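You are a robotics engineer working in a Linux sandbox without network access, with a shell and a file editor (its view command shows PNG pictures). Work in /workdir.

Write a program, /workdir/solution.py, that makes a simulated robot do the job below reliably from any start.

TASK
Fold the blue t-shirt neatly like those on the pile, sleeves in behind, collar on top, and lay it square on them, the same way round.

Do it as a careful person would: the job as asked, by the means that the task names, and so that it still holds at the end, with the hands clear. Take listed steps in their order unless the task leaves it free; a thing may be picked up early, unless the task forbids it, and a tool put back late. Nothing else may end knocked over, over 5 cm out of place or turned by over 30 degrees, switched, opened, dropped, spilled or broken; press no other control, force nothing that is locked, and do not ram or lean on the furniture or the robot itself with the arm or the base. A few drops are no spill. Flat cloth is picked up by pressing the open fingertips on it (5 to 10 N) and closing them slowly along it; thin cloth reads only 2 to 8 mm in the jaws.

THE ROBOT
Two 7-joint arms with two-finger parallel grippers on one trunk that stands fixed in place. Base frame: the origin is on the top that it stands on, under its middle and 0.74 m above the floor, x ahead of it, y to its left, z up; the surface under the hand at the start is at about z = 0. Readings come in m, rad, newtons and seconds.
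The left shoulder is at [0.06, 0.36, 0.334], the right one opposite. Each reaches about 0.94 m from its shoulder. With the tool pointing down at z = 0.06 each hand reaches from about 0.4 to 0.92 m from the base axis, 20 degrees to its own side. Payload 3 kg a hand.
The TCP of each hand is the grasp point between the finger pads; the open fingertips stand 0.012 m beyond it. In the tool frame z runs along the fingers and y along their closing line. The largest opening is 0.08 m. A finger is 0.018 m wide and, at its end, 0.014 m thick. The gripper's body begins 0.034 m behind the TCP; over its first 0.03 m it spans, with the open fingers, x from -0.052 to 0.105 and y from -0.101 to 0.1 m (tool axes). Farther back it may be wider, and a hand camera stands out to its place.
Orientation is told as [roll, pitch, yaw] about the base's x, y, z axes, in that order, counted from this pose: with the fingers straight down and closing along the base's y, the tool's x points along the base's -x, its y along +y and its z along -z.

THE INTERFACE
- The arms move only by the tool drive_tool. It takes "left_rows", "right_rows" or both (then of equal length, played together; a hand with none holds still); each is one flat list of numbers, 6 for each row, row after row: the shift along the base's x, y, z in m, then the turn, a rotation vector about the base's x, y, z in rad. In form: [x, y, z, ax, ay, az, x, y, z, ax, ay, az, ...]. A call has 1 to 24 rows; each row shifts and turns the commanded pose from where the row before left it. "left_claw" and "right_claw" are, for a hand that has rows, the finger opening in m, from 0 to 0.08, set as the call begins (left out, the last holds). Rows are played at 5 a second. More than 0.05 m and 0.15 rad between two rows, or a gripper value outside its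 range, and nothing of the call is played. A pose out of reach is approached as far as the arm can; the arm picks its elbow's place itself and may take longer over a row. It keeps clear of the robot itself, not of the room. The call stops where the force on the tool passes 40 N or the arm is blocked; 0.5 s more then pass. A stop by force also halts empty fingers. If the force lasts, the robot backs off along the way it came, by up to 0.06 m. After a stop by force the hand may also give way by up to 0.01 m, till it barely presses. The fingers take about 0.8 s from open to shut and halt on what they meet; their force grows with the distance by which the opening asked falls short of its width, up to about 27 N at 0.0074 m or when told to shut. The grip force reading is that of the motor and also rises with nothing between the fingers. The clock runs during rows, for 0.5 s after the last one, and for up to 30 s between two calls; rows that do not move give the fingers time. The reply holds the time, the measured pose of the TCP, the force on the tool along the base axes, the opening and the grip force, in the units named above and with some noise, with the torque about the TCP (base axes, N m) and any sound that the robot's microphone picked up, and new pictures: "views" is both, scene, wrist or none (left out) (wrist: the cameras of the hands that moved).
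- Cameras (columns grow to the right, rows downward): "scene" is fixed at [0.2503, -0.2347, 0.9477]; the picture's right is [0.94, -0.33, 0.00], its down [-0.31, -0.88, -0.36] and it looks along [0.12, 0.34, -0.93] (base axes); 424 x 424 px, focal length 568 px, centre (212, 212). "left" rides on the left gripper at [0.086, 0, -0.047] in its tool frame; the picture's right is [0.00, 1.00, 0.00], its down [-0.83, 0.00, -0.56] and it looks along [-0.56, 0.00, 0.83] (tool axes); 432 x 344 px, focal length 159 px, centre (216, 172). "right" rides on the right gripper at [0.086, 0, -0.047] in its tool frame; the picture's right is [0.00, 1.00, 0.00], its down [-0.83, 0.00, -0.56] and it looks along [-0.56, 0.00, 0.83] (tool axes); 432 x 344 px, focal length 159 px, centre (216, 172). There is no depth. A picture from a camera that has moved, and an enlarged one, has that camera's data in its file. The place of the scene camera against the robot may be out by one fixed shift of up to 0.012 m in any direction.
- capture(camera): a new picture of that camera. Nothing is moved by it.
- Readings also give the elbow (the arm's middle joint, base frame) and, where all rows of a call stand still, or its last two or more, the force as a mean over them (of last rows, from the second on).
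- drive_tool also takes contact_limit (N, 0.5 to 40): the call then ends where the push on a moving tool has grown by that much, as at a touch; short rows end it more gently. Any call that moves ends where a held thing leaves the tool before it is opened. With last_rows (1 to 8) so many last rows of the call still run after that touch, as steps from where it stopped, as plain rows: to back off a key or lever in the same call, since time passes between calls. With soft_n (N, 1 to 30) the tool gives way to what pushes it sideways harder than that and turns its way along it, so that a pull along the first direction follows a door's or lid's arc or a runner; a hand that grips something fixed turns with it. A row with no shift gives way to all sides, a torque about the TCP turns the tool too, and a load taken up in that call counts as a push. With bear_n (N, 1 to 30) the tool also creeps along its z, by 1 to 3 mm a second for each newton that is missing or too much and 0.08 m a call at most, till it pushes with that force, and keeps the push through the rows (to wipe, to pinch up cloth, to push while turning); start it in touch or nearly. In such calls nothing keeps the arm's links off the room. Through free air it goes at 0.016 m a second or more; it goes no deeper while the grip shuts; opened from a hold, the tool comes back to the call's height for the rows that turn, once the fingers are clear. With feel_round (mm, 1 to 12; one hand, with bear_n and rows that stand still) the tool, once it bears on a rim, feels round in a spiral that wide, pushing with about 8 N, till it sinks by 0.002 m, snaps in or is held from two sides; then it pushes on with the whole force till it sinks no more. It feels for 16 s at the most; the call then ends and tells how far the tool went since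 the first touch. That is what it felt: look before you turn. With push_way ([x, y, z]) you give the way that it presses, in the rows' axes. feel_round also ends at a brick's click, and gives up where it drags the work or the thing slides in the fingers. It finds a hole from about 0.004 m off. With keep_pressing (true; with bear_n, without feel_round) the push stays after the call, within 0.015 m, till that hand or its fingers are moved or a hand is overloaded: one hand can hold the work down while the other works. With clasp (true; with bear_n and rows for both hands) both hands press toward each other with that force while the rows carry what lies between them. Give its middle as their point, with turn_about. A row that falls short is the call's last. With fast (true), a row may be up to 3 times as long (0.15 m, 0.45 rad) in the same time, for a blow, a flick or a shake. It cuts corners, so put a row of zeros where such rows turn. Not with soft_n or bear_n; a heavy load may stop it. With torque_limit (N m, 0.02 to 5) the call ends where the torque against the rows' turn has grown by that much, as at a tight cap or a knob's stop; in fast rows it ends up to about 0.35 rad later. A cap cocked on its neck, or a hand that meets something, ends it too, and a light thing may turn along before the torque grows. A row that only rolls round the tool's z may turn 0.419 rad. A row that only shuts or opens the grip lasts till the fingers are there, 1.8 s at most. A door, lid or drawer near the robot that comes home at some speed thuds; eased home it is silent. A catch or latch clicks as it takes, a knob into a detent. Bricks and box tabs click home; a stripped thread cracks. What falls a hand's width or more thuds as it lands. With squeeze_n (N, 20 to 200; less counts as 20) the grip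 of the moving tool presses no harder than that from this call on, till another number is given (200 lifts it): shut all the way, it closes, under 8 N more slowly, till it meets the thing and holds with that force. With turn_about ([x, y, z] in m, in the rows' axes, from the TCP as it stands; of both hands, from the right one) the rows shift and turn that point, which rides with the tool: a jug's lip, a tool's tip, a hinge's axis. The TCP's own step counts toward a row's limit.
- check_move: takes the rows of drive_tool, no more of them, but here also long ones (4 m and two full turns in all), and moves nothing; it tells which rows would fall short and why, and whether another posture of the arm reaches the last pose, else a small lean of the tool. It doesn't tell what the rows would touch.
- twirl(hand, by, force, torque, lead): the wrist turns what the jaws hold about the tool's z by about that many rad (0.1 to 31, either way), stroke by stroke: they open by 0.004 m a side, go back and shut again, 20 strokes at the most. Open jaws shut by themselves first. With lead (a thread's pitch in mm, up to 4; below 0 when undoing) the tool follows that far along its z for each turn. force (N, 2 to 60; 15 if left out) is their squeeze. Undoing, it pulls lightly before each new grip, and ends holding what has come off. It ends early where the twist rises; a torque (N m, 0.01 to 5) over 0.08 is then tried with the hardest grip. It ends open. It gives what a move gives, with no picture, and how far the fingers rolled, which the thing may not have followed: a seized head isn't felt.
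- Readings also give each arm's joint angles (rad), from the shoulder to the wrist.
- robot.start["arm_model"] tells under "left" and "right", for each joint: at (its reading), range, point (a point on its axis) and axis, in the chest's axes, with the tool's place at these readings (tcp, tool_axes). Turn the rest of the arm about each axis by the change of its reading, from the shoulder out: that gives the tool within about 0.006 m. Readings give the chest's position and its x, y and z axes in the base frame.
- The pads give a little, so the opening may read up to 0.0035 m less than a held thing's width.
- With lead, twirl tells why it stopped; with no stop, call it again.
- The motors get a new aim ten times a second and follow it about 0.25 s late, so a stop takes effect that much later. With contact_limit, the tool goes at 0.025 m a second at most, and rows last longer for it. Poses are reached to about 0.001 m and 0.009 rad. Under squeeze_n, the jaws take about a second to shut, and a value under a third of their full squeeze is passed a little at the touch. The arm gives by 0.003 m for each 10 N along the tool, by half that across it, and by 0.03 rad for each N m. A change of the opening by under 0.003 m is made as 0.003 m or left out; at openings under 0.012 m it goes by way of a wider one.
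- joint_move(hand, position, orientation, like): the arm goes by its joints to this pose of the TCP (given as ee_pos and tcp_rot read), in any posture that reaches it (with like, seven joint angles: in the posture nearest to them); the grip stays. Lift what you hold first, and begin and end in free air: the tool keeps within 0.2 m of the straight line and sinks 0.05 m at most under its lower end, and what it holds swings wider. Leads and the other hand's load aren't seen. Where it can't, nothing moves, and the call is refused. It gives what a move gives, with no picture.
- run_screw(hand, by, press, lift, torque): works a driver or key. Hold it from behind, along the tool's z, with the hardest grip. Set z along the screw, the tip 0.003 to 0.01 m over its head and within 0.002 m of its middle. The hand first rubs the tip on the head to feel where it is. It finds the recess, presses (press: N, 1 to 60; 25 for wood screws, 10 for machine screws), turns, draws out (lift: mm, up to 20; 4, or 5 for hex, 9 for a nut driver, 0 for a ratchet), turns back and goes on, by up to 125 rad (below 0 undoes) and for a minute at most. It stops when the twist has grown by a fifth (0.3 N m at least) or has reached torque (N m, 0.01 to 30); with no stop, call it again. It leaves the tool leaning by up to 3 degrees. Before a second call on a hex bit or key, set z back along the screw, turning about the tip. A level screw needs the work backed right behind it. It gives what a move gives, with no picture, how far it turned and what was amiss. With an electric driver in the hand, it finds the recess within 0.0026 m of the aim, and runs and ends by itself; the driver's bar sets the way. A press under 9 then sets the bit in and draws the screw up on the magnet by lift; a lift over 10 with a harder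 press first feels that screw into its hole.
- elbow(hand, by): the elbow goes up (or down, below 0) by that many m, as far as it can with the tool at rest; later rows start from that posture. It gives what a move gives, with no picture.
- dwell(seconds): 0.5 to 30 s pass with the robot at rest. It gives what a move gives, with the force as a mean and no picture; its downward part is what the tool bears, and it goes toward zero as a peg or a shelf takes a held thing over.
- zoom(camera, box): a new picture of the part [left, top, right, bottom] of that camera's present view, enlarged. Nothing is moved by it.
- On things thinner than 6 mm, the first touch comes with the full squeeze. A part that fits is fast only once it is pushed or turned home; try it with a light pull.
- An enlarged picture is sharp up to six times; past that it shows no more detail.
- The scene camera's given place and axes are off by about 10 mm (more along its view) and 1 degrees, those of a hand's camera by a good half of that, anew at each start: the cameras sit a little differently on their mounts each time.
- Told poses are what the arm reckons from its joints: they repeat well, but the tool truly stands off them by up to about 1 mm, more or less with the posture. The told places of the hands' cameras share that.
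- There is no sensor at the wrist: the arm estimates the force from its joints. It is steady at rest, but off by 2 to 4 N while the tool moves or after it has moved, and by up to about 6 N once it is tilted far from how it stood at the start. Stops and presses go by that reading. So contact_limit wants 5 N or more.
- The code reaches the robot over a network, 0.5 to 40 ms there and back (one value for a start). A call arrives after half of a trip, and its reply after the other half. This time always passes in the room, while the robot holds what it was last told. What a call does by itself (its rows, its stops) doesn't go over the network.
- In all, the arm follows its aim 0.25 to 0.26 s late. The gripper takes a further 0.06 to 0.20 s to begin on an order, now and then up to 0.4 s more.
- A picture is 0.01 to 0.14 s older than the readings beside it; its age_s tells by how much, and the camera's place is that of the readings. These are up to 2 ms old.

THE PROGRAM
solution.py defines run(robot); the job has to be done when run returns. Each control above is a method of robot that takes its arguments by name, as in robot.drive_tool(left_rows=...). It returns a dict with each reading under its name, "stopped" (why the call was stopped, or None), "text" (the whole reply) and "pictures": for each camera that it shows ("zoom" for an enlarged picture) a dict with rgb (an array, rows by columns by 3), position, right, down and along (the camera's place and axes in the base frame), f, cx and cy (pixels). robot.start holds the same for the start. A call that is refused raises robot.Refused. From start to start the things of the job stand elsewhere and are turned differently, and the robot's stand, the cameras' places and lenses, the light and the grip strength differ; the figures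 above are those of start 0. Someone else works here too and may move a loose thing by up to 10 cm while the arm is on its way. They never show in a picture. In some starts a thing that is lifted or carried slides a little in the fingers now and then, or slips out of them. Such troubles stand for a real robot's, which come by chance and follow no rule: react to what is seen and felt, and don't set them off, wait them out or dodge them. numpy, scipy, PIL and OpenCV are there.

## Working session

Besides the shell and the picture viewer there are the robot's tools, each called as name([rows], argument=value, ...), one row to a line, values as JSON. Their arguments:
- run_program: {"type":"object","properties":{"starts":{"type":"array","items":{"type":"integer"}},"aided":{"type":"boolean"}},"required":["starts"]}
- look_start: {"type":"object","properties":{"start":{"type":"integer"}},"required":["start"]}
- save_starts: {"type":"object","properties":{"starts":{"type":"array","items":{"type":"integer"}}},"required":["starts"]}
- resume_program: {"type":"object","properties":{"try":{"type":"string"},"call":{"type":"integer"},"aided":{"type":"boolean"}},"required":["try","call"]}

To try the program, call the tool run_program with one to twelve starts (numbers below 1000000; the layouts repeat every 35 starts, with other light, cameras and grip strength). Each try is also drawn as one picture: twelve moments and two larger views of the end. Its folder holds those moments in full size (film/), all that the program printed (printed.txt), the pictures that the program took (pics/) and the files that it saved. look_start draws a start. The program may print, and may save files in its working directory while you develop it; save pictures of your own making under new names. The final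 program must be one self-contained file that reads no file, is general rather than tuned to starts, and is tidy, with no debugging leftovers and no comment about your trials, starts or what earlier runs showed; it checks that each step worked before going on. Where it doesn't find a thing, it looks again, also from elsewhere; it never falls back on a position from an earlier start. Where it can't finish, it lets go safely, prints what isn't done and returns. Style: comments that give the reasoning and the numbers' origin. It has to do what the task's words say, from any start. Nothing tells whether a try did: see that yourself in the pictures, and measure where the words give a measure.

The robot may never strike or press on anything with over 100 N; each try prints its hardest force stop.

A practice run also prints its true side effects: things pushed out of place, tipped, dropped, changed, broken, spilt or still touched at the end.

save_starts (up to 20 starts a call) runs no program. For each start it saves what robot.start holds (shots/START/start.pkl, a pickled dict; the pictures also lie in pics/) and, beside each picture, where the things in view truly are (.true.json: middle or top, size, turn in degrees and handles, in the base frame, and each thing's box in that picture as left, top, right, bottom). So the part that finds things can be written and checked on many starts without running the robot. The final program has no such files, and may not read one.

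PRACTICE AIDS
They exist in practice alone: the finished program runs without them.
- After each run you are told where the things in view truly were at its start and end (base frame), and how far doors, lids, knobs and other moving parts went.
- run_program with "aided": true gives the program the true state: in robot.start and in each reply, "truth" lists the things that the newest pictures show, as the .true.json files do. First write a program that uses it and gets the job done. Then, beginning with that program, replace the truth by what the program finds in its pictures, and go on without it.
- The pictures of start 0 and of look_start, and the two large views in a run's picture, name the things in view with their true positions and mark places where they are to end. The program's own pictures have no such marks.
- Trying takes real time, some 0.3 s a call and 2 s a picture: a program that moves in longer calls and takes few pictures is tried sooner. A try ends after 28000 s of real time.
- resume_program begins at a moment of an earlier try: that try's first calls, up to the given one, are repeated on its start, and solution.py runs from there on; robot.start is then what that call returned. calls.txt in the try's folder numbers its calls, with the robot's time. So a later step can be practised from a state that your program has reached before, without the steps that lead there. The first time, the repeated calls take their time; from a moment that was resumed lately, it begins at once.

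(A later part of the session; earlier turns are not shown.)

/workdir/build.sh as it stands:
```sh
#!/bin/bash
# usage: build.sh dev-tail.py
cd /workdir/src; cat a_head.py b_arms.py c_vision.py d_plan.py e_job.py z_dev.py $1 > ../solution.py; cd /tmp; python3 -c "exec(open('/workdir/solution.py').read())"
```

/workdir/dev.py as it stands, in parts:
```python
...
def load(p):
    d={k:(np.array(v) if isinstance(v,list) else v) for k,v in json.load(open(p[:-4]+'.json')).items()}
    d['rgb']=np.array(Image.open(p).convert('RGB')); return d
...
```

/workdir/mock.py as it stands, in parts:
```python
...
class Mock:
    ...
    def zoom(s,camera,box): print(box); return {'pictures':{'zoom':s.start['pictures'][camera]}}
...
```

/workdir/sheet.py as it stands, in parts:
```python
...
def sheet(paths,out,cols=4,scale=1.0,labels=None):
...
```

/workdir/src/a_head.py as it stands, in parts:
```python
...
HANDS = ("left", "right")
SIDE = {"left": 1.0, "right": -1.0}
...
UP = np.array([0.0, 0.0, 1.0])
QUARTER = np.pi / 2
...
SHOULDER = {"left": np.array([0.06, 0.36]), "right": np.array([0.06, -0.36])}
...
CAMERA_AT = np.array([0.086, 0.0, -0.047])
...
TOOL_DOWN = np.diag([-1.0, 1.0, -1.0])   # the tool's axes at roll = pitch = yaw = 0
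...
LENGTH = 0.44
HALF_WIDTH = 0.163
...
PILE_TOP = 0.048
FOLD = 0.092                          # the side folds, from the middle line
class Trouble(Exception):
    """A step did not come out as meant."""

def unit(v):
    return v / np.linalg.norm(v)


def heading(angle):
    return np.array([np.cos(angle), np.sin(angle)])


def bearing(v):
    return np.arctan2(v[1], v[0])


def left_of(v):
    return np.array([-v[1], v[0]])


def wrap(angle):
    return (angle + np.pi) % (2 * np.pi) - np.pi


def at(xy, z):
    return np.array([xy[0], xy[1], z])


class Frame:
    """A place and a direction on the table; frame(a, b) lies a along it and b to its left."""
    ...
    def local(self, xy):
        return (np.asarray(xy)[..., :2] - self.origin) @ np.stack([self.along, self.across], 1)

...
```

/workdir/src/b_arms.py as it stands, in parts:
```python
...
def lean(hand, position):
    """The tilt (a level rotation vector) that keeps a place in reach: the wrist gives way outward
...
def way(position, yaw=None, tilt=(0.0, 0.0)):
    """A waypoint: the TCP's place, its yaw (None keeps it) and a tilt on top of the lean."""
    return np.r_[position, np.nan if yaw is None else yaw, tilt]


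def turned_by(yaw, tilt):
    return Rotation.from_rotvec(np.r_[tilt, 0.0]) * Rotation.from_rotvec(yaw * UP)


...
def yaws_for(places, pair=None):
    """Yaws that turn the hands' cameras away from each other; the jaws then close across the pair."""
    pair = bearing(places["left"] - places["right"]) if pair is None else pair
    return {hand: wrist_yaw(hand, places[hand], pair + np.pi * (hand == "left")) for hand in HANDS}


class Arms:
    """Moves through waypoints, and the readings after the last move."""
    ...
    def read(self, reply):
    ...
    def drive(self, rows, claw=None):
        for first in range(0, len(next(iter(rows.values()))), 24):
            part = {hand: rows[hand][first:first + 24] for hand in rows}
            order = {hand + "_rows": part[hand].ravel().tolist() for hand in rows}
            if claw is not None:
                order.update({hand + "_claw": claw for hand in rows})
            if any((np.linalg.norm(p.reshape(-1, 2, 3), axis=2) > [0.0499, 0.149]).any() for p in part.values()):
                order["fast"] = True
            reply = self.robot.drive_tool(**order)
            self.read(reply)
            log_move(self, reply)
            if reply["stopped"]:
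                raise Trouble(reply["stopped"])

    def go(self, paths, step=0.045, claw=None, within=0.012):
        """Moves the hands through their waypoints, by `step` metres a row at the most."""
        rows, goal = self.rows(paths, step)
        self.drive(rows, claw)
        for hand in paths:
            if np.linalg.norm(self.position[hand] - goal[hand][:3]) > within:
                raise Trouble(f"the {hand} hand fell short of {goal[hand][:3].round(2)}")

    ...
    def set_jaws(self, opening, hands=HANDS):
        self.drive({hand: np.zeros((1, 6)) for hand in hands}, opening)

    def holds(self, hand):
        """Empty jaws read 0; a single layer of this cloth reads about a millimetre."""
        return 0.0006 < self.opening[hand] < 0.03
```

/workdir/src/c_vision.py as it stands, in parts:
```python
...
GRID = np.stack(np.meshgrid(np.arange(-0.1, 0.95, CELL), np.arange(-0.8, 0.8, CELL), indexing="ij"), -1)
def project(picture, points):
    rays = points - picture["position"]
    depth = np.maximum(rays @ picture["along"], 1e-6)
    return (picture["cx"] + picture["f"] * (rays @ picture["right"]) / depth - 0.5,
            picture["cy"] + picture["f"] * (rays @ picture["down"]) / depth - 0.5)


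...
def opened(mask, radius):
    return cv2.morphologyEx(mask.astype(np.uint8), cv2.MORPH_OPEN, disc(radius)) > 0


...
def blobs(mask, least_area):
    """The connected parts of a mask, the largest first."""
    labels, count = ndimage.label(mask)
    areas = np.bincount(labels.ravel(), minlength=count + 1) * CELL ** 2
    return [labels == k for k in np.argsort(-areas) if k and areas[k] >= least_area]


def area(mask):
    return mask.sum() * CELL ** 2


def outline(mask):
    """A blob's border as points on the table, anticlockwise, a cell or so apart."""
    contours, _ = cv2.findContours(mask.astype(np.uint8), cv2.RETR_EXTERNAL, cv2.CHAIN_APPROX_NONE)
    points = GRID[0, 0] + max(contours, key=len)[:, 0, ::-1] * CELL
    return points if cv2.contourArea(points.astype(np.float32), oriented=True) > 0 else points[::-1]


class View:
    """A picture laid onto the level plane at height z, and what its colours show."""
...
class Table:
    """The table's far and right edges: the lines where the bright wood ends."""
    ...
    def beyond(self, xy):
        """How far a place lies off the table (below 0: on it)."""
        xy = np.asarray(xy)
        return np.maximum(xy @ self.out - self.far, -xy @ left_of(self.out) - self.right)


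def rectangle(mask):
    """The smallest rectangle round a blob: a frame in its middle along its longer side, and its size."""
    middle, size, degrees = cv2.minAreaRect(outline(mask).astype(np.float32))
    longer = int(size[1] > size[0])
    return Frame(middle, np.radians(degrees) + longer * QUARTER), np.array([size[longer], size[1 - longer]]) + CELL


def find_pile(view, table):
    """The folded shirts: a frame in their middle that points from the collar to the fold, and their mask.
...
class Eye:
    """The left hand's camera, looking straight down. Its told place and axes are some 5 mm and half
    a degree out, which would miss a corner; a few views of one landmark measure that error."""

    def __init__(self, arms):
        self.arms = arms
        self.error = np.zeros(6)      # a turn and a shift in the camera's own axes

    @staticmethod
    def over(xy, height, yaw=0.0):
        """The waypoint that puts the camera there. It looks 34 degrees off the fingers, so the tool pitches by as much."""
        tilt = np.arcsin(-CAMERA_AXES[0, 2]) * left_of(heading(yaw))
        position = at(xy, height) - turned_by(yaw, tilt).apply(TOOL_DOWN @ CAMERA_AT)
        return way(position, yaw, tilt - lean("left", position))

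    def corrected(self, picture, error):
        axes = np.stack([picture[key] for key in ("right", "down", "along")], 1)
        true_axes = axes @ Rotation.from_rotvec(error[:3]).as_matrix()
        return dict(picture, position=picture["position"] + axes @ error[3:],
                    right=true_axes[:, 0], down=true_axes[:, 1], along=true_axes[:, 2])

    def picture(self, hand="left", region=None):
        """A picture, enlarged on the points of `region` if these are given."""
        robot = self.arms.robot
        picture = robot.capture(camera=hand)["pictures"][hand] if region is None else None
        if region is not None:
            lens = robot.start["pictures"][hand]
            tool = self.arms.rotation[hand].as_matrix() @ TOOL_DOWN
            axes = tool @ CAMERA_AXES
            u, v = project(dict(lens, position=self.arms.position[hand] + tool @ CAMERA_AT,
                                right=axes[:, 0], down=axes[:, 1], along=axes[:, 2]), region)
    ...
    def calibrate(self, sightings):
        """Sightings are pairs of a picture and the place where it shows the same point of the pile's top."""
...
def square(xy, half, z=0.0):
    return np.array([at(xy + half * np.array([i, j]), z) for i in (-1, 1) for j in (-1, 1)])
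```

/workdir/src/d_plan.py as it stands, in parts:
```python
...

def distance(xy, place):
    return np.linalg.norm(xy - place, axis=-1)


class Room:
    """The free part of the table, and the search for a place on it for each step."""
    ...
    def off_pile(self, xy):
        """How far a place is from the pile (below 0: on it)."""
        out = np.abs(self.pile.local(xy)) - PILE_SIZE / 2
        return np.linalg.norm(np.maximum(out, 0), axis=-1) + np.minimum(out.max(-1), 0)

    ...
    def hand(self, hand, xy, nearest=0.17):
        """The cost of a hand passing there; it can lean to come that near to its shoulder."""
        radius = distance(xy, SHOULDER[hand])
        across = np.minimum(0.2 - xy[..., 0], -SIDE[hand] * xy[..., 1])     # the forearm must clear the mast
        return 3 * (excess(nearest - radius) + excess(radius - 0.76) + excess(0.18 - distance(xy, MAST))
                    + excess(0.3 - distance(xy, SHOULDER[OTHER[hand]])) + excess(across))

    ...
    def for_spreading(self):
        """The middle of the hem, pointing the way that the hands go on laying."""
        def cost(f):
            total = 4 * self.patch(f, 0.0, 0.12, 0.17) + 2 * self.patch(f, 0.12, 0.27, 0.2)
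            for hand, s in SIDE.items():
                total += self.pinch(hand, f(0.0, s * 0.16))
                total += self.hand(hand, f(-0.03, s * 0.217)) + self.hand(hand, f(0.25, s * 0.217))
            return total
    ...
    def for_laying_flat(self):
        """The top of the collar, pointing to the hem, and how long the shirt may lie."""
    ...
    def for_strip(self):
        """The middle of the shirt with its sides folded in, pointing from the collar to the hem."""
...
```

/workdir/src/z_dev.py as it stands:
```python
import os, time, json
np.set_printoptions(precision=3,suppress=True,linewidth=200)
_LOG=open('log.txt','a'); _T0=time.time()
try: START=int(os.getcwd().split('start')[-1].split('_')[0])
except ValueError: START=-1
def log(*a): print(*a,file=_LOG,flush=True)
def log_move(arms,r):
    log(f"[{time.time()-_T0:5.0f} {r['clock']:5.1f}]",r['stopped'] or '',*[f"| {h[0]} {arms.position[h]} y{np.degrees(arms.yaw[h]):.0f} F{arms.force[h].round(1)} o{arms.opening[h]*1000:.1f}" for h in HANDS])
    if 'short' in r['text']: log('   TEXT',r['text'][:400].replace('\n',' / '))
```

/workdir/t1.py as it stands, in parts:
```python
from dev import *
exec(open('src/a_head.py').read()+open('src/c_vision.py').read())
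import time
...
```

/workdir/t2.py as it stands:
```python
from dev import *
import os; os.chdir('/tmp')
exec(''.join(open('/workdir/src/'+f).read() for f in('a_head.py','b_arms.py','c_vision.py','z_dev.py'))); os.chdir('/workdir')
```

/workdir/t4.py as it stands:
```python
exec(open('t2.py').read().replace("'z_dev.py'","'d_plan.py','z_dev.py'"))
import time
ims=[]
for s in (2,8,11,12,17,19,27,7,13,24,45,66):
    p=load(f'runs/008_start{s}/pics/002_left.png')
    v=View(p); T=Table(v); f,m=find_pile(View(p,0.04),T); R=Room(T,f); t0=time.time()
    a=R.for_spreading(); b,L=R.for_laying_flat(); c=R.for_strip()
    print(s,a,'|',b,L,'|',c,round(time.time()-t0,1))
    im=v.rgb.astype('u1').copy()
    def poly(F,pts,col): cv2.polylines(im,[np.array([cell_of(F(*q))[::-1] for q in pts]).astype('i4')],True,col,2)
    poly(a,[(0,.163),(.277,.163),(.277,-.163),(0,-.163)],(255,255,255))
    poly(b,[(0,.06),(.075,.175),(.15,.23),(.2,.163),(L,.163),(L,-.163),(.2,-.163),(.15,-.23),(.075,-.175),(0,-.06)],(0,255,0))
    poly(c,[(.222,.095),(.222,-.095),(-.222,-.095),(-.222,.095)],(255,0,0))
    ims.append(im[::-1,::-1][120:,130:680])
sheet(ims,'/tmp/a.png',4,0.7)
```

```bash
cd /workdir; python3 - <<'EOF'
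s=open('src/c_vision.py').read()
a=s.index("    @staticmethod\n    def over"); b=s.index("    def corrected")
s=s[:a]+'''    @staticmethod
    def over(xy, height, yaw=0.0, pitch=0.6):
        """The waypoint that puts the camera there. It looks 0.6 rad off the fingers: straight down at that pitch."""
        tilt = pitch * left_of(heading(yaw))
        position = at(xy, height) - turned_by(yaw, tilt).apply(TOOL_DOWN @ CAMERA_AT)
        return way(position, yaw, tilt - lean("left", position))

    def facing(self, xy, height):
        """A waypoint with that place in the middle of what the fingers leave free of the picture."""
        out = xy - SHOULDER["left"]
        radius = np.clip(np.linalg.norm(out), 0.33, 0.53)
        return self.over(SHOULDER["left"] + radius * unit(out), height, bearing(out),
                         0.33 - np.arctan2(np.linalg.norm(out) - radius, height))

'''+s[b:]
s+='''def inside(mask, tip, radius):
    """The middle of the cloth near a point of its border."""
    return GRID[mask & (distance(GRID, tip) < radius)].mean(0)


def far_tips(mask):
    """The two ends of a heap. Where corners vie for an end, the one that stands out in the most directions wins."""
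    points = outline(mask)
    spans = distance(points[:, None], points[None])
    outermost = points[(points @ heading(np.radians(np.arange(360)))).argmax(0)]
    votes = (distance(points[:, None], outermost[None]) < 0.007).sum(1) * (spans.max(1) > spans.max() - 0.006)
    first = votes.argmax()
    second = (votes * (spans[first] > 0.7 * spans.max())).argmax()
    return points[[first, second]]


def chest_of(arcs):
    """A frame on the print that points away from the collar: the arcs are widest across the shirt and open downward."""
    points = GRID[arcs]
    middle = points.mean(0)
    frame = Frame(middle, bearing(np.linalg.svd(points - middle, full_matrices=False)[2][1]))
    a, b = frame.local(points).T
    return frame if np.mean(a * b ** 2) > 0 else Frame(middle, wrap(frame.angle + np.pi))


'''
open('src/c_vision.py','w').write(s)
s=open('src/d_plan.py').read()
d='''def distance(xy, place):
    return np.linalg.norm(xy - place, axis=-1)


'''
s=s.replace(d,'')
s=s.replace("self.hand(hand, f(-0.03, s * 0.217))","self.hand(hand, f(-0.06, s * 0.217))")
open('src/d_plan.py','w').write(s)
s=open('src/a_head.py').read()
s=s.replace("def wrap(angle)",d+"def wrap(angle)").replace('''def unit(v)''','''class Stopped(Trouble):
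    """The robot ended a move by itself."""


def unit(v)''')
open('src/a_head.py','w').write(s)
s=open('src/b_arms.py').read()
s=s.replace('raise Trouble(reply["stopped"])','raise Stopped(reply["stopped"])')
open('src/b_arms.py','w').write(s)
EOF
cat > src/e_job.py <<'EOF'
# ---------------------------------------------------------------- the job

PARK = way([0.42, -0.45, 0.38], 0.5)      # the right hand, out of the left camera's view


def corner(points, frame, end, side):
    """The corner of an outline at one end (+1, -1) of a frame and on one side of it."""
    a, b = (frame.local(points) * [end, side]).T
    return points[np.argmax(np.where(a > a.max() - 0.09, a + b, -np.inf))]


class Job:
    def __init__(self, robot):
        self.arms = Arms(robot)
        self.eye = Eye(self.arms)

    # ------------------------------------------------------------ looking

    def look_from(self, pose, region=None):
        paths = {"left": [pose, pose]}
        if np.linalg.norm(self.arms.position["right"] - PARK[:3]) > 0.02:
            paths["right"] = [PARK]
        self.arms.go(paths, step=0.1, claw=0.08, within=0.1)
        return self.eye.picture(region=region)

    def survey(self):
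        overview = self.look_from(self.eye.over((0.5, 0.05), 0.6))
        table = Table(View(overview))
        pile, _ = find_pile(View(overview, PILE_TOP), table)
        sightings = []
        for xy, height, yaw in (((0.5, 0.05), 0.6, 0.0), ((0.38, 0.2), 0.5, -2.8), ((0.45, 0.3), 0.5, -1.4),
                                ((0.55, 0.3), 0.32, 0.0), ((0.55, 0.4), 0.52, 0.0)):
            picture = self.look_from(self.eye.over(xy, height, yaw), square(pile.origin, 0.17, PILE_TOP))
            view = View(picture, PILE_TOP)
            arcs = view.arcs & (np.abs(pile.local(GRID)) < 0.09).all(-1)
            if area(arcs) > 0.001:
                sightings.append((picture, GRID[arcs].mean(0)))
        self.eye.calibrate(sightings)
        overview = self.eye.corrected(overview, self.eye.error)
        table = Table(View(overview))
        found, mask = find_pile(View(self.eye.corrected(picture, self.eye.error), PILE_TOP), table)
        log("pile", pile, found, found and rectangle(mask)[1], "table", table.far, np.degrees(bearing(table.out)))
        self.room = Room(table, found or pile)
        return GRID[self.shirt_in(View(overview))].mean(0)

    def shirt_in(self, view):
        # The pile's top hides the table behind it as well.
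        camera = view.picture["position"]
        above = camera[:2] + (GRID - camera[:2]) * (1 - PILE_TOP / camera[2])
        free = (np.minimum(self.room.off_pile(GRID), self.room.off_pile(above)) > 0.012) & (self.room.table.beyond(GRID) < 0.04)
        found = blobs(opened(view.cloth & free, 0.003), 0.015)
        if not found:
            raise Trouble("the shirt is not in view")
        return found[0]

    def see_shirt(self, xy, half=0.3, tag=""):
        """Looks down on a place; the shirt's mask."""
        self.view = View(self.look_from(self.eye.facing(xy, 0.52), square(xy, half)))
        keep(tag, self.view.picture)
        return self.shirt_in(self.view)

    # ------------------------------------------------------------ handling

    def pinch(self, places, yaws, opening, low=0.0138, over=0.16, tag=""):
        arms = self.arms
        arms.go({h: [way(at(places[h], 0.3), yaws[h]), way(at(places[h], over)), way(at(places[h], 0.07))] for h in places},
                step=0.09, claw=opening)
        snap(self, tag + "over")
        arms.go({h: [way(at(places[h], 0.03)), way(at(places[h], low))] for h in places})
        for _ in range(3):
            try:
                arms.set_jaws(0.0, places)
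                break
            except Stopped:
                print("stop on shutting", tag)
        if not all(arms.holds(h) for h in places):
            raise Trouble("a pinch caught no cloth")

    def let_go(self, hands=HANDS, opening=0.035):
        arms = self.arms
        arms.set_jaws(opening, hands)
        arms.go({h: [way(arms.position[h] + 0.06 * UP), way(at(arms.position[h], 0.22))] for h in hands}, step=0.07)

    def lift(self, height, spread=0.0, shift=0.0):
        held = self.arms.position
        apart = unit((held["left"] - held["right"])[:2])
        self.arms.go({h: [way(at(held[h][:2] + SIDE[h] * spread * apart + shift, height))] for h in HANDS})

    def abreast(self, frame, half, profile, step=0.045):
        """The hands go side by side, `half` off the frame's line, through a profile of (along, height[, tilt]).

        On the way to its first point they circle their common middle, so that they keep their distance."""
        arms = self.arms
        ends = {h: frame(profile[0][0], s * half) for h, s in SIDE.items()}
        yaws = yaws_for(ends)
        left, right = arms.position["left"], arms.position["right"]
        angle = frame.angle + wrap(bearing(left - right) - QUARTER - frame.angle)
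        begin = np.r_[(left + right) / 2, angle, np.linalg.norm(left - right) / 2, arms.yaw["left"], arms.yaw["right"]]
        end = np.r_[frame(profile[0][0]), profile[0][1], frame.angle, half, yaws["left"], yaws["right"]]
        between = np.linspace(begin, end, 2 + int(abs(frame.angle - angle) / 0.35))[1:-1]
        paths = {}
        for k, (h, s) in enumerate(SIDE.items()):
            paths[h] = [way(at(Frame(p[:2], p[3])(0.0, s * p[4]), p[2]), p[5 + k]) for p in between]
            paths[h] += [way(at(frame(p[0], s * half), p[1]), yaws[h], sum(p[2:]) * frame.across) for p in profile]
        arms.go(paths, step)

    # ------------------------------------------------------------ the steps

    def spread(self, mask):
        frame = self.room.for_spreading()
        ends = dict(zip(HANDS, sorted(far_tips(mask), key=lambda tip: -tip[1])))
        tips = {h: inside(mask, ends[h], 0.023) for h in HANDS}
        yaws = yaws_for(tips)
        yaws = {h: yaws[h] + V["yaw1"][k] for k, h in enumerate(HANDS)}
        log("spread", frame, tips)
        self.pinch(tips, yaws, 0.048, low=0.0145, over=0.2, tag="1")
        middle = (tips["left"] + tips["right"]) / 2
        self.lift(0.22, 0.012, 0.3 * (frame(0.05) - middle))
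        end = 0.08 if self.room.off_pile(frame(0.23, 0.217)) < 0.08 else 0.03
        self.abreast(frame, V["half1"], [(0.0, 0.43), (-0.06, 0.37), (-0.02, 0.29), (0.17, 0.115), (0.285 - end, end)], step=0.05)
        self.let_go()
        return frame

    def lay_flat(self, mask, lying):
        points = outline(mask)
        corners = {h: corner(points, lying, -1, SIDE[h]) for h in HANDS}
        hem = Frame((corners["left"] + corners["right"]) / 2, bearing(corners["left"] - corners["right"]) - QUARTER)
        places = {h: corners[h] + 0.014 * (hem.along - SIDE[h] * hem.across) for h in HANDS}
        yaws = {h: yaw + SIDE[h] * np.pi / 4 for h, yaw in yaws_for(places).items()}
        frame, length = self.room.for_laying_flat()
        width = distance(corners["left"], corners["right"])
        log("hem", hem, width, "flat", frame, length)
        self.pinch(places, yaws, 0.04, tag="2")
        pleat = (LENGTH - length) / 2
        half = V["half2"]
        profile = [(0.06, 0.51), (-V["drag"] - 0.01, 0.49), (-V["drag"] + 0.015, 0.435)]
        if pleat > 0.01:
            first = V["first"]
            profile += [(first + 0.015, 0.435 - first), (first - pleat - V["over"], 0.425 - first - pleat)]
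        end = 0.075 if self.room.off_pile(frame(length, half)) < 0.06 else 0.03
        profile += [(length - 0.08, 0.1), (length + 0.025 - end, end)]
        self.lift(0.2, 0.0, 0.08 * hem.along)
        self.abreast(frame, half, profile[:2], step=0.05)
        snap(self, "2hang")
        self.abreast(frame, half, profile[2:], step=0.04)
        snap(self, "2laid")
        self.let_go()
        return frame

    def fold_sides(self, mask, lying):
        points = outline(mask)
        right = corner(points, lying, 1, -1)
        edge = points[(distance(points, right) < 0.16) & (np.abs(lying.local(points)[:, 0] - lying.local(right)[0]) < 0.04)
                      & (lying.local(points)[:, 1] > lying.local(right)[1] + 0.03)]
        across = unit(edge[np.argsort(distance(edge, right))[-15:]].mean(0) - right)
        hem = Frame(right + (HALF_WIDTH - 0.002) * across, bearing(across) - QUARTER)
        chest = chest_of(mask & self.view.arcs)
        a, b = chest.local(points).T
        shoulder = a[np.abs(b + FOLD) < 0.012]
        top = np.median(shoulder[shoulder < 0])
        inset = hem.local(edge[np.argmin(np.abs(hem.local(edge)[:, 1] + FOLD))])[0]
        places = {"right": chest(top + V["inset"], -FOLD), "left": hem(inset - 0.018, -FOLD)}
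        frame = self.room.for_strip()
        span = distance(places["left"], places["right"])
        log("hem", hem, "chest", chest, "hem in chest", chest.local(hem.origin), "top", top, a.min(), "span", span, "strip", frame)
        mark("flat", places.values())
        self.pinch(places, yaws_for(places), V["op2"], tag="3")
        span = max(span + 0.004, 0.31 - top - V["inset"])
        # The hands go side by side across the strip: toward its left edge, then back to the right one.
        sweep = Frame(frame(0.2 - span / 2), frame.angle - QUARTER)
        turn = FOLD - V["back"]
        self.lift(0.15, 0.003, 0.06 * chest.across)
        self.abreast(sweep, span / 2, [(turn + 0.2, 0.38)])
        snap(self, "3hang")
        self.abreast(sweep, span / 2, [(turn + 0.19, 0.33), (turn, V["zr"])], step=0.035)
        snap(self, "3turn")
        self.abreast(sweep, span / 2, [(turn + 0.08, V["zr"] - 0.025), (FOLD - 0.05, 0.075, V["tilt2"] / 2),
                                       (FOLD, V["z2"], V["tilt2"])], step=0.03)
        snap(self, "3laid")
        self.let_go(opening=0.025)
        return frame

    def fold_and_stack(self, mask, lying):
        pile = self.room.pile
        strip, size = rectangle(mask)
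        strip = Frame(strip.origin, lying.angle + wrap(2 * (strip.angle - lying.angle)) / 2)
        a, b = strip.local(GRID[mask]).T
        chest = chest_of(mask & self.view.arcs)
        log("strip", strip, size, "print", strip.local(chest.origin), "edges",
            *[np.array([b[abs(a - k) < 0.01].min(), b[abs(a - k) < 0.01].max()])
              for k in (-0.15, -0.08, 0, 0.08, 0.15) if (abs(a - k) < 0.01).any()])
        fold = a.min() + 0.228
        edges = b[np.abs(a - fold) < 0.015]
        half = (edges.max() - edges.min()) / 2 - V["inD"]
        middle = Frame(strip(fold, (edges.max() + edges.min()) / 2), strip.angle)
        places = {h: middle(0.0, s * half) for h, s in SIDE.items()}
        mark("strip", places.values())
        self.pinch(places, yaws_for(places), V["opD"], low=0.0152, tag="4")
        half += 0.002
        top = PILE_TOP
        self.lift(top + 0.28, 0.002)
        snap(self, "4hang")
        self.abreast(pile, half, [(-0.135, top + 0.27)], step=0.04)
        self.abreast(pile, half, [(-0.135, top + 0.225), (-0.04, top + 0.165), (0.065, top + 0.07, V["tiltD"] / 2),
                                  (0.112, top + V["zD"], V["tiltD"])], step=0.03)
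        snap(self, "4laid")
        self.let_go(opening=0.03)


EOF
cat >> src/z_dev.py <<'EOF'
import pickle
_KEPT={}
def keep(tag,p):
    _KEPT[tag]=dict(p); pickle.dump(_KEPT,open('kept.pkl','wb'))
def mark(tag,pts):
    _KEPT[tag]['marks']=np.array(list(pts)); pickle.dump(_KEPT,open('kept.pkl','wb'))
def snap(j,tag,cams=('left','right')):
    for c in cams: keep(tag+c[0],j.eye.picture(c))
EOF
cat > src/x6.py <<'EOF'
V=dict(yaw1=(0.6,0.0),half1=0.218,half2=0.15,drag=0.02,first=0.24,over=0.03,inset=0.02,op2=0.03,back=0.21,zr=0.185,z2=0.035,tilt2=0.0,inD=0.022,opD=0.045,zD=0.03,tiltD=0.0)
V.update({40:{},65:dict(tilt2=0.45,tiltD=0.4,drag=0.05),80:dict(yaw1=(0.6,0.6),opD=0.06,drag=0.05),50:dict(yaw1=(1.1,0.0),tilt2=0.45,z2=0.04),
 68:dict(yaw1=(1.1,0.6),op2=0.045,tiltD=0.4,opD=0.06),55:dict(zr=0.17,opD=0.03,half1=0.225),59:dict(tilt2=0.3,inset=0.03,inD=0.03),54:dict(tilt2=0.45,tiltD=0.4,over=0.0),
 42:dict(over=0.05),37:dict(tilt2=0.45,tiltD=0.3),48:dict(z2=0.025,zD=0.022,first=0.21,yaw1=(0.6,0.6)),62:dict(first=0.21,over=0.05,half1=0.225)}.get(START,{}))
def run(robot):
    j=Job(robot)
    try:
        c=j.survey()
        f=j.spread(j.see_shirt(c,0.19,'heap'))
        f=j.lay_flat(j.see_shirt(f(0.14),0.29,'s1'),f)
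        f=j.fold_sides(j.see_shirt(f(0.2),0.3,'flat'),f)
        j.fold_and_stack(j.see_shirt(f(0.0),0.27,'strip'),f)
        p=j.room.pile.origin
        keep('end',j.look_from(j.eye.facing(p,0.52),square(p,0.19,0.05)))
        keep('side',j.look_from(j.eye.over(p+[0.0,-0.3],0.22,0.5,0.0),square(p,0.16,0.05)))
    except Trouble as e:
        log('TROUBLE',e); print('TROUBLE',e); snap(j,'trouble')
    _KEPT['pile']=(j.room.pile.origin,j.room.pile.angle); keep('last',{})
EOF
./build.sh x6.py; cat > mock2.py <<'EOF'
exec(open('mock.py').read().split("if __name__")[0])
os.chdir('/tmp'); open('/tmp/log.txt','w'); os.chdir('/workdir'); m=Mock(30); j=Job(m)
ld=load; 
T=Table(View(ld('runs/008_start45/pics/002_left.png'))); j.room=Room(T,Frame((0.443,0.275),-0.05))
import glob
pics=[ld(sorted(glob.glob('runs/009_start30/pics/*zoom.png'))[5])]+[ld(f'runs/009_start12/pics/{k}_zoom.png') for k in('030','048','073')]
os.chdir('/tmp')
j.look_from(j.eye.facing(np.array([.42,-.05]),.52),square(np.array([.44,.27]),.17,.048))
j.look_from=lambda *a,**k:pics.pop(0)
f=j.spread(j.see_shirt(np.array([.4,0]),tag='heap')); j.room=Room(Table(View(ld('/workdir/runs/008_start12/pics/002_left.png'))),Frame((0.597,0.253),-.57))
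f=j.lay_flat(j.see_shirt(f(.14),tag='s1'),Frame((.25,.01),.52)); f=j.fold_sides(j.see_shirt(f(.14),tag='flat'),f); j.fold_and_stack(j.see_shirt(f(.14),tag='strip'),f)
EOF
python3 mock2.py; grep -v '^\[' /tmp/log.txt
```

```text
[209, 0, 407, 133]
spread (0.310, -0.270) at 0 deg {'left': array([0.354, 0.07 ]), 'right': array([ 0.521, -0.081])}
hem (0.258, 0.003) at 28 deg 0.29353705047233813 flat (0.140, 0.020) at 20 deg 0.37
hem (0.438, 0.191) at 42 deg chest (0.228, 0.049) at 19 deg hem in chest [0.245 0.066] top -0.07530266630951965 -0.10315230071780364 span 0.3274122346710155 strip (0.320, -0.050) at 60 deg
strip (0.342, -0.055) at 56 deg [0.424 0.202] print [-0.109  0.013] edges [-0.094  0.082] [-0.098  0.09 ] [-0.098  0.096] [-0.098  0.098] [-0.1    0.095]
```

run_program(starts=[40,65,80,50,68,55,59,54,42,37,48,62])

```text
start 40: the program ran to its end; ended at 61 s after 47 calls; force stops 1, the hardest at 40 N; side effects: tee is still touched; picture: runs/010_start40/film.png
truly, at the start (base frame, m): blue t-shirt middle [0.341, 0.055, 0.035], its own corners (two of the hem, then the upper outer ends) [[0.411, 0.028, 0.002], [0.346, 0.048, 0.001], [0.323, 0.161, 0.001], [0.368, -0.042, 0.001]], the middle of its top edge [0.265, 0.107, 0.002], 21% lying open; folded blue t-shirt middle [0.473, 0.316, 0.037], turned 91.0 degrees; t-shirt board middle [0.466, 0.319, 0.003], turned 90.0 degrees
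truly, at the end (base frame, m): blue t-shirt middle [0.4, -0.042, 0.006], its own corners (two of the hem, then the upper outer ends) [[0.568, -0.211, 0.019], [0.598, 0.086, 0.024], [0.294, 0.104, 0.017], [0.256, -0.21, 0.016]], the middle of its top edge [0.226, -0.019, 0.002], 78% lying open
TROUBLE stopped in row 2 (right hand): the force on the tool passed its limit at 40 N (the readings are from after the stop); the commanded pose is now the measured one

start 65: the program ran to its end; ended at 110 s after 78 calls; force stops 0; side effects: none; picture: runs/010_start65/film.png
truly, at the start (base frame, m): blue t-shirt middle [0.417, -0.017, 0.035], its own corners (two of the hem, then the upper outer ends) [[0.492, -0.009, 0.002], [0.425, -0.021, 0.001], [0.352, 0.068, 0.001], [0.486, -0.091, 0.001]], the middle of its top edge [0.326, -0.006, 0.002], 21% lying open; folded blue t-shirt middle [0.443, 0.275, 0.037], turned 87.0 degrees; folded blue t-shirt middle [0.433, 0.287, 0.016], turned 84.0 degrees; t-shirt board middle [0.436, 0.279, 0.003], turned 85.0 degrees
truly, at the end (base frame, m): blue t-shirt middle [0.467, 0.285, 0.06], its own corners (two of the hem, then the upper outer ends) [[0.392, 0.187, 0.048], [0.455, 0.386, 0.01], [0.403, 0.304, 0.056], [0.421, 0.275, 0.052]], the middle of its top edge [0.361, 0.291, 0.049], 33% lying open; folded blue t-shirt middle [0.443, 0.275, 0.037], turned 87.0 degrees; folded blue t-shirt middle [0.433, 0.287, 0.016], turned 84.0 degrees; t-shirt board middle [0.436, 0.279, 0.003], turned 85.0 degrees

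start 80: the program ran to its end; ended at 18 s after 20 calls; force stops 1, the hardest at 40 N; side effects: tee is still touched; picture: runs/010_start80/film.png
truly, at the start (base frame, m): blue t-shirt middle [0.404, 0.07, 0.035], its own corners (two of the hem, then the upper outer ends) [[0.478, 0.061, 0.002], [0.41, 0.064, 0.001], [0.36, 0.168, 0.001], [0.453, -0.018, 0.001]], the middle of its top edge [0.317, 0.101, 0.002], 21% lying open; folded blue t-shirt middle [0.426, 0.331, 0.037], turned 101.0 degrees; t-shirt board middle [0.419, 0.333, 0.003], turned 100.0 degrees
truly, at the end (base frame, m): blue t-shirt middle [0.403, 0.072, 0.034], its own corners (two of the hem, then the upper outer ends) [[0.478, 0.061, 0.002], [0.41, 0.064, 0.001], [0.362, 0.171, 0.001], [0.454, -0.018, 0.001]], the middle of its top edge [0.317, 0.101, 0.002], 21% lying open; t-shirt board middle [0.418, 0.334, 0.003], turned 100.0 degrees; folded blue t-shirt middle [0.426, 0.331, 0.037], turned 101.0 degrees; folded blue t-shirt middle [0.412, 0.331, 0.016], turned 99.0 degrees
TROUBLE stopped in row 2 (left hand): the force on the tool passed its limit at 40 N (the readings are from after the stop); the commanded pose is now the measured one

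start 50: the program ran to its end; ended at 56 s after 47 calls; force stops 1, the hardest at 40 N; side effects: tee is still touched; picture: runs/010_start50/film.png
truly, at the start (base frame, m): blue t-shirt middle [0.401, 0.062, 0.035], its own corners (two of the hem, then the upper outer ends) [[0.469, 0.03, 0.002], [0.405, 0.054, 0.001], [0.39, 0.168, 0.001], [0.421, -0.037, 0.001]], the middle of its top edge [0.328, 0.118, 0.002], 21% lying open; folded blue t-shirt middle [0.442, 0.394, 0.037], turned 107.0 degrees; folded blue t-shirt middle [0.429, 0.394, 0.016], turned 105.0 degrees; t-shirt board middle [0.434, 0.395, 0.003], turned 106.0 degrees
truly, at the end (base frame, m): blue t-shirt middle [0.401, -0.043, 0.005], its own corners (two of the hem, then the upper outer ends) [[0.603, -0.208, 0.012], [0.631, 0.078, 0.012], [0.307, 0.189, 0.014], [0.26, -0.205, 0.026]], the middle of its top edge [0.211, -0.03, 0.007], 89% lying open; coupon book board middle [0.235, -0.034, -0.281], turned 90.0 degrees; star lamp board middle [0.235, -0.034, -0.38], turned 90.0 degrees
TROUBLE stopped in row 2 (right hand): the force on the tool passed its limit at 40 N (the readings are from after the stop); the commanded pose is now the measured one

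start 68: the program ran to its end; ended at 82 s after 63 calls; force stops 0; side effects: none; picture: runs/010_start68/film.png
truly, at the start (base frame, m): blue t-shirt middle [0.413, 0.045, 0.035], its own corners (two of the hem, then the upper outer ends) [[0.488, 0.039, 0.002], [0.419, 0.039, 0.001], [0.364, 0.14, 0.001], [0.467, -0.041, 0.001]], the middle of its top edge [0.325, 0.071, 0.002], 21% lying open; folded blue t-shirt middle [0.426, 0.365, 0.037], turned 59.0 degrees; folded blue t-shirt middle [0.423, 0.373, 0.016], turned 56.0 degrees; t-shirt board middle [0.422, 0.372, 0.003], turned 58.0 degrees
truly, at the end (base frame, m): blue t-shirt middle [0.384, -0.096, 0.009], its own corners (two of the hem, then the upper outer ends) [[0.567, -0.026, 0.028], [0.423, 0.142, 0.004], [0.362, -0.18, 0.002], [0.341, -0.18, 0.01]], the middle of its top edge [0.28, -0.237, 0.002], 59% lying open
TROUBLE the left hand fell short of [ 0.33 -0.01  0.07]

start 55: the program ran to its end; ended at 91 s after 63 calls; force stops 0; side effects: none; picture: runs/010_start55/film.png
truly, at the start (base frame, m): blue t-shirt middle [0.407, 0.053, 0.035], its own corners (two of the hem, then the upper outer ends) [[0.479, 0.032, 0.002], [0.412, 0.046, 0.001], [0.379, 0.156, 0.001], [0.443, -0.042, 0.001]], the middle of its top edge [0.326, 0.097, 0.002], 21% lying open; folded blue t-shirt middle [0.405, 0.317, 0.037], turned 100.0 degrees; folded blue t-shirt middle [0.392, 0.316, 0.016], turned 97.0 degrees; t-shirt board middle [0.398, 0.319, 0.003], turned 99.0 degrees
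truly, at the end (base frame, m): blue t-shirt middle [0.378, -0.116, 0.009], its own corners (two of the hem, then the upper outer ends) [[0.522, -0.015, 0.007], [0.417, 0.104, 0.015], [0.375, -0.225, 0.001], [0.274, -0.178, 0.005]], the middle of its top edge [0.269, -0.262, 0.002], 50% lying open
TROUBLE the left hand fell short of [ 0.34 -0.05  0.07]

start 59: the program ran to its end; ended at 109 s after 79 calls; force stops 0; side effects: none; picture: runs/010_start59/film.png
truly, at the start (base frame, m): blue t-shirt middle [0.333, -0.043, 0.035], its own corners (two of the hem, then the upper outer ends) [[0.403, -0.015, 0.002], [0.342, -0.045, 0.001], [0.247, 0.021, 0.001], [0.42, -0.095, 0.001]], the middle of its top edge [0.242, -0.058, 0.002], 21% lying open; folded blue t-shirt middle [0.4, 0.237, 0.037], turned 104.0 degrees; folded blue t-shirt middle [0.387, 0.235, 0.016], turned 102.0 degrees; t-shirt board middle [0.393, 0.238, 0.003], turned 103.0 degrees
truly, at the end (base frame, m): blue t-shirt middle [0.428, 0.251, 0.059], its own corners (two of the hem, then the upper outer ends) [[0.366, 0.191, 0.054], [0.33, 0.335, 0.022], [0.387, 0.25, 0.06], [0.364, 0.232, 0.053]], the middle of its top edge [0.318, 0.233, 0.05], 32% lying open; folded blue t-shirt middle [0.4, 0.237, 0.037], turned 104.0 degrees; folded blue t-shirt middle [0.387, 0.235, 0.016], turned 102.0 degrees; t-shirt board middle [0.393, 0.238, 0.003], turned 103.0 degrees

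start 54: the program crashed; ended at 83 s after 60 calls; force stops 0; side effects: none; picture: runs/010_start54/film.png
truly, at the start (base frame, m): blue t-shirt middle [0.333, 0.074, 0.035], its own corners (two of the hem, then the upper outer ends) [[0.401, 0.042, 0.002], [0.337, 0.066, 0.001], [0.321, 0.18, 0.001], [0.354, -0.025, 0.001]], the middle of its top edge [0.26, 0.13, 0.002], 21% lying open; folded blue t-shirt middle [0.583, 0.197, 0.037], turned 57.0 degrees; folded blue t-shirt middle [0.572, 0.206, 0.016], turned 54.0 degrees; t-shirt board middle [0.579, 0.204, 0.003], turned 56.0 degrees
truly, at the end (base frame, m): blue t-shirt middle [0.341, -0.126, 0.011], its own corners (two of the hem, then the upper outer ends) [[0.538, -0.05, 0.008], [0.399, 0.08, 0.002], [0.344, -0.22, 0.009], [0.275, -0.221, 0.005]], the middle of its top edge [0.221, -0.244, 0.013], 47% lying open
solution.py:410: RuntimeWarning: Mean of empty slice.
  middle = points.mean(0)
  ret = um.true_divide(
Traceback (most recent call last):
  File "solution.py", line 736, in run
    j.fold_and_stack(j.see_shirt(f(0.0),0.27,'strip'),f)
    ~~~~~~~~~~~~~~~~^^^^^^^^^^^^^^^^^^^^^^^^^^^^^^^^^^^^
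  File "solution.py", line 686, in fold_and_stack
    chest = chest_of(mask & self.view.arcs)
  File "solution.py", line 411, in chest_of
    frame = Frame(middle, bearing(np.linalg.svd(points - middle, full_matrices=False)[2][1]))
                                  ~~~~~~~~~~~~~~~~~~~~~~~~~~~~~~~~~~~~~~~~~~~~~~~~~~~~~~^^^
IndexError: index 1 is out of bounds for axis 0 with size 0

start 42: the program ran to its end; ended at 69 s after 48 calls; force stops 0; side effects: tee is still touched; picture: runs/010_start42/film.png
truly, at the start (base frame, m): blue t-shirt middle [0.391, -0.215, 0.035], its own corners (two of the hem, then the upper outer ends) [[0.466, -0.216, 0.002], [0.398, -0.22, 0.001], [0.337, -0.123, 0.001], [0.45, -0.297, 0.001]], the middle of its top edge [0.301, -0.193, 0.002], 21% lying open; folded blue t-shirt middle [0.387, 0.145, 0.037], turned 102.0 degrees; folded blue t-shirt middle [0.374, 0.144, 0.016], turned 100.0 degrees; t-shirt board middle [0.38, 0.146, 0.003], turned 101.0 degrees
truly, at the end (base frame, m): blue t-shirt middle [0.422, -0.174, 0.009], its own corners (two of the hem, then the upper outer ends) [[0.61, -0.275, 0.015], [0.473, -0.046, 0.025], [0.279, -0.023, 0.009], [0.375, -0.317, 0.021]], the middle of its top edge [0.288, -0.224, 0.002], 57% lying open; folded blue t-shirt middle [0.387, 0.145, 0.037], turned 102.0 degrees; t-shirt board middle [0.38, 0.146, 0.003], turned 101.0 degrees; folded blue t-shirt middle [0.374, 0.144, 0.016], turned 100.0 degrees
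TROUBLE a pinch caught no cloth

start 37: the program ran to its end; ended at 117 s after 78 calls; force stops 0; side effects: none; picture: runs/010_start37/film.png
truly, at the start (base frame, m): blue t-shirt middle [0.253, 0.055, 0.035], its own corners (two of the hem, then the upper outer ends) [[0.287, -0.012, 0.002], [0.251, 0.047, 0.001], [0.309, 0.146, 0.001], [0.208, -0.035, 0.001]], the middle of its top edge [0.23, 0.145, 0.002], 21% lying open; folded blue t-shirt middle [0.549, 0.193, 0.037], turned 42.0 degrees; folded blue t-shirt middle [0.549, 0.208, 0.016], turned 40.0 degrees; t-shirt board middle [0.547, 0.2, 0.003], turned 41.0 degrees
truly, at the end (base frame, m): blue t-shirt middle [0.551, 0.176, 0.059], its own corners (two of the hem, then the upper outer ends) [[0.441, 0.138, 0.005], [0.599, 0.301, 0.017], [0.522, 0.225, 0.052], [0.512, 0.207, 0.063]], the middle of its top edge [0.484, 0.254, 0.052], 34% lying open; folded blue t-shirt middle [0.549, 0.193, 0.037], turned 42.0 degrees; folded blue t-shirt middle [0.549, 0.208, 0.016], turned 40.0 degrees; t-shirt board middle [0.547, 0.2, 0.003], turned 41.0 degrees

start 48: the program ran to its end; ended at 76 s after 56 calls; force stops 0; side effects: tee is still touched; picture: runs/010_start48/film.png
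truly, at the start (base frame, m): blue t-shirt middle [0.22, -0.005, 0.035], its own corners (two of the hem, then the upper outer ends) [[0.295, 0.002, 0.002], [0.227, -0.009, 0.001], [0.156, 0.081, 0.001], [0.288, -0.08, 0.001]], the middle of its top edge [0.129, 0.007, 0.002], 21% lying open
truly, at the end (base frame, m): blue t-shirt middle [0.303, -0.065, 0.025], its own corners (two of the hem, then the upper outer ends) [[0.454, 0.035, 0.028], [0.333, 0.157, 0.005], [0.31, -0.154, 0.011], [0.252, -0.171, 0.006]], the middle of its top edge [0.197, -0.21, 0.012], 41% lying open; folded blue t-shirt middle [0.315, 0.309, 0.037], turned 107.0 degrees; folded blue t-shirt middle [0.302, 0.309, 0.016], turned 104.0 degrees; t-shirt board middle [0.308, 0.31, 0.003], turned 105.0 degrees
TROUBLE the left hand fell short of [0.49 0.06 0.02]

start 62: the program ran to its end; ended at 73 s after 56 calls; force stops 0; side effects: tee is still touched; picture: runs/010_start62/film.png
truly, at the start (base frame, m): blue t-shirt middle [0.258, 0.054, 0.035], its own corners (two of the hem, then the upper outer ends) [[0.288, -0.016, 0.002], [0.256, 0.046, 0.001], [0.32, 0.141, 0.001], [0.207, -0.034, 0.001]], the middle of its top edge [0.241, 0.144, 0.002], 21% lying open; folded blue t-shirt middle [0.54, 0.186, 0.037], turned 49.0 degrees; folded blue t-shirt middle [0.534, 0.199, 0.016], turned 46.0 degrees; t-shirt board middle [0.537, 0.193, 0.003], turned 47.0 degrees
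truly, at the end (base frame, m): blue t-shirt middle [0.311, -0.052, 0.027], its own corners (two of the hem, then the upper outer ends) [[0.435, 0.018, 0.078], [0.351, 0.131, 0.002], [0.301, -0.12, 0.008], [0.261, -0.226, 0.066]], the middle of its top edge [0.16, -0.154, 0.023], 39% lying open; folded blue t-shirt middle [0.54, 0.186, 0.037], turned 49.0 degrees; folded blue t-shirt middle [0.534, 0.199, 0.016], turned 46.0 degrees; t-shirt board middle [0.537, 0.193, 0.003], turned 47.0 degrees
TROUBLE the left hand fell short of [0.49 0.03 0.04]
```

```bash
cd /workdir; cat > v.py <<'EOF'
"""v.py RUN tag[,tag] [starts] : ortho views (tags heap s1 flat strip end) or raw pictures"""
import sys,pickle
exec(open('t4.py').read().split('import time')[0])
def kept(run,s): return pickle.load(open(f'runs/{run}_start{s}/kept.pkl','rb'))
def ortho(p,c,ang,half,n,z=0.004,gamma=0.65):
    F=Frame(c,ang); a,b=np.meshgrid(np.linspace(half,-half,n),np.linspace(half,-half,n),indexing='ij')
    Q=F(a,0*a)+np.multiply.outer(b,F.across); u,v=project(p,np.dstack([Q,0*a+z]))
    im=cv2.remap(p['rgb'],u.astype('f4'),v.astype('f4'),cv2.INTER_CUBIC); im=(255*(im/255.)**gamma).astype('u1')
    return im,lambda q:tuple(int(round(x)) for x in ((half-F.local(q))/(2*half)*(n-1))[::-1])
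def tile(K,tag,n):
    if tag not in K: return np.zeros((n,n,3),'u1')
    p=K[tag]
    if tag.rstrip('0123456789_') in('heap','s','flat','strip','end'):
        if tag.startswith('end'):
            c,ang=K['pile']; im,px=ortho(p,c,ang,.17,n,.058); F=Frame(c,ang)
            cv2.polylines(im,[np.array([px(F(i*.1145,j*.0945)) for i,j in((1,1),(1,-1),(-1,-1),(-1,1))])],True,(0,255,0),1); return im
        m=View(p).cloth
        if 'pile' in K: m=m&(distance(GRID,K['pile'][0])>.16)
        m=blobs(m,.005); c=GRID[m[0]].mean(0) if m else np.array([.35,0])
        im,px=ortho(p,c,0,.17 if tag=='heap' else .29,n)
        for q in p.get('marks',[]): cv2.circle(im,px(q),3,(255,0,0),-1)
        return im
    im=(255*(p['rgb']/255.)**.7).astype('u1'); return cv2.resize(im,(n,int(n*im.shape[0]/im.shape[1])),interpolation=cv2.INTER_AREA)
if __name__=='__main__':
    run=sys.argv[1]; tags=sys.argv[2].split(',')
    starts=sys.argv[3].split(',') if len(sys.argv)>3 and sys.argv[3]!='all' else sorted((d.split('start')[1] for d in glob.glob(f'runs/{run}_start*')),key=int)
    n=int(sys.argv[4]) if len(sys.argv)>4 else 320
    ims=[];lab=[]
    for s in starts:
        try: K=kept(run,s)
        except Exception: continue
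        for t in tags:
            if t in K or len(tags)>1: ims.append(tile(K,t,n)); lab.append(f'{s} {t}')
    sheet(ims,'/tmp/a.png',int(sys.argv[5]) if len(sys.argv)>5 else 4 if len(tags) in(1,2,4) else len(tags),1,lab)
EOF
python3 v.py 010 s1; cp /tmp/a.png /tmp/b.png; python3 v.py 010 flat all 380; for s in 37 40 42 48 50 54 55 59 62 65 68; do echo "== $s"; grep -h "^hem\|^strip" runs/010_start$s/log.txt | cut -c1-210; done
```

```text
== 37
hem (0.235, 0.007) at 28 deg 0.3015294347157505 flat (0.130, 0.020) at 15 deg 0.33
hem (0.416, 0.137) at 22 deg chest (0.255, 0.039) at 17 deg hem in chest [0.183 0.047] top -0.09888718645953429 -0.11328401071268736 span 0.26373423292234766 strip (0.290, -0.070) at 60 deg
strip (0.298, -0.081) at 59 deg [0.428 0.221] print [-0.11   0.015] edges [-0.086  0.09 ] [-0.084  0.098] [-0.086  0.11 ] [-0.093  0.106] [-0.098  0.108]
== 40
hem (0.328, -0.290) at 5 deg 0.30130383336426375 flat (0.150, -0.010) at -5 deg 0.44
hem (0.599, -0.056) at -6 deg chest (0.319, -0.025) at -5 deg hem in chest [ 0.282 -0.008] top -0.09334781147789967 -0.10969499053125412 span 0.33604623858137134 strip (0.370, -0.090) at 55 deg
== 42
hem (0.331, -0.288) at 6 deg 0.3094575899860917 flat (0.250, -0.220) at 20 deg 0.33
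hem (0.541, -0.130) at 25 deg chest (0.375, -0.193) at 22 deg hem in chest [ 0.177 -0.004] top -0.09190684515502236 -0.10881859560335859 span 0.22799954184981666 strip (0.440, -0.260) at 75 deg
== 48
hem (0.257, -0.051) at 11 deg 0.299666481275434 flat (0.130, -0.020) at -10 deg 0.37
hem (0.526, -0.043) at -10 deg chest (0.252, -0.054) at -3 deg hem in chest [0.273 0.026] top -0.0865330082492427 -0.10981710688052129 span 0.3163253162314865 strip (0.310, -0.070) at 60 deg
== 50
hem (0.326, -0.010) at -5 deg 0.305286750449475 flat (0.150, -0.010) at -5 deg 0.44
hem (0.626, -0.060) at -7 deg chest (0.316, -0.032) at -4 deg hem in chest [ 0.312 -0.009] top -0.09436634130327962 -0.1173694668960527 span 0.3675097247019689 strip (0.370, -0.080) at 55 deg
== 54
hem (0.269, -0.012) at 14 deg 0.30123080851732287 flat (0.130, 0.010) at 15 deg 0.37
hem (0.483, 0.078) at 10 deg chest (0.263, 0.027) at 18 deg hem in chest [ 0.225 -0.021] top -0.09613495539492681 -0.11322203568260614 span 0.2795725564170992 strip (0.350, -0.100) at 50 deg
== 55
hem (0.339, -0.296) at -3 deg 0.3005395148728367 flat (0.150, -0.020) at -10 deg 0.44
hem (0.593, -0.102) at -10 deg chest (0.315, -0.065) at -7 deg hem in chest [ 0.28  -0.001] top -0.10020081248346148 -0.12211018268100061 span 0.3411636911239245 strip (0.370, -0.090) at 55 deg
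strip (0.383, -0.097) at 55 deg [0.439 0.193] print [-0.106 -0.002] edges [-0.095  0.085] [-0.092  0.087] [-0.095  0.084] [-0.093  0.082] [-0.092  0.088]
== 59
hem (0.349, -0.296) at -3 deg 0.30032648900821257 flat (0.140, -0.030) at 0 deg 0.44
hem (0.623, 0.008) at 5 deg chest (0.317, -0.048) at 7 deg hem in chest [0.311 0.016] top -0.09732348936421241 -0.12143595602653781 span 0.3538929138249276 strip (0.380, -0.130) at 45 deg
strip (0.393, -0.132) at 46 deg [0.444 0.194] print [-0.106 -0.001] edges [-0.095  0.095] [-0.09   0.094] [-0.093  0.094] [-0.094  0.094] [-0.096  0.093]
== 62
hem (0.245, 0.005) at 18 deg 0.29220540720527405 flat (0.130, 0.010) at 15 deg 0.33
hem (0.442, 0.124) at 12 deg chest (0.261, 0.008) at 22 deg hem in chest [0.211 0.039] top -0.05997957354547205 -0.1079870503436726 span 0.2372224740092566 strip (0.300, -0.080) at 55 deg
== 65
hem (0.344, -0.300) at -1 deg 0.3000266654815868 flat (0.150, -0.020) at -10 deg 0.44
hem (0.604, -0.087) at -15 deg chest (0.317, -0.065) at -5 deg hem in chest [0.288 0.005] top -0.08168020468367171 -0.11985852577478154 span 0.3264744563630555 strip (0.370, -0.110) at 50 deg
strip (0.374, -0.107) at 44 deg [0.428 0.235] print [-0.115 -0.01 ] edges [-0.115  0.058] [-0.105  0.076] [-0.103  0.086] [-0.097  0.097] [-0.097  0.116]
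== 68
hem (0.339, -0.026) at -0 deg 0.29200684923473974 flat (0.150, -0.010) at -5 deg 0.44
hem (0.612, -0.022) at -11 deg chest (0.320, -0.014) at -2 deg hem in chest [0.292 0.001] top -0.08566806270981747 -0.10627293454771018 span 0.33440767611934175 strip (0.370, -0.080) at 55 deg
strip (0.387, -0.075) at 52 deg [0.438 0.237] print [-0.11  -0.013] edges [-0.109  0.088] [-0.107  0.096] [-0.108  0.106] [-0.103  0.112] [-0.112  0.118]
```

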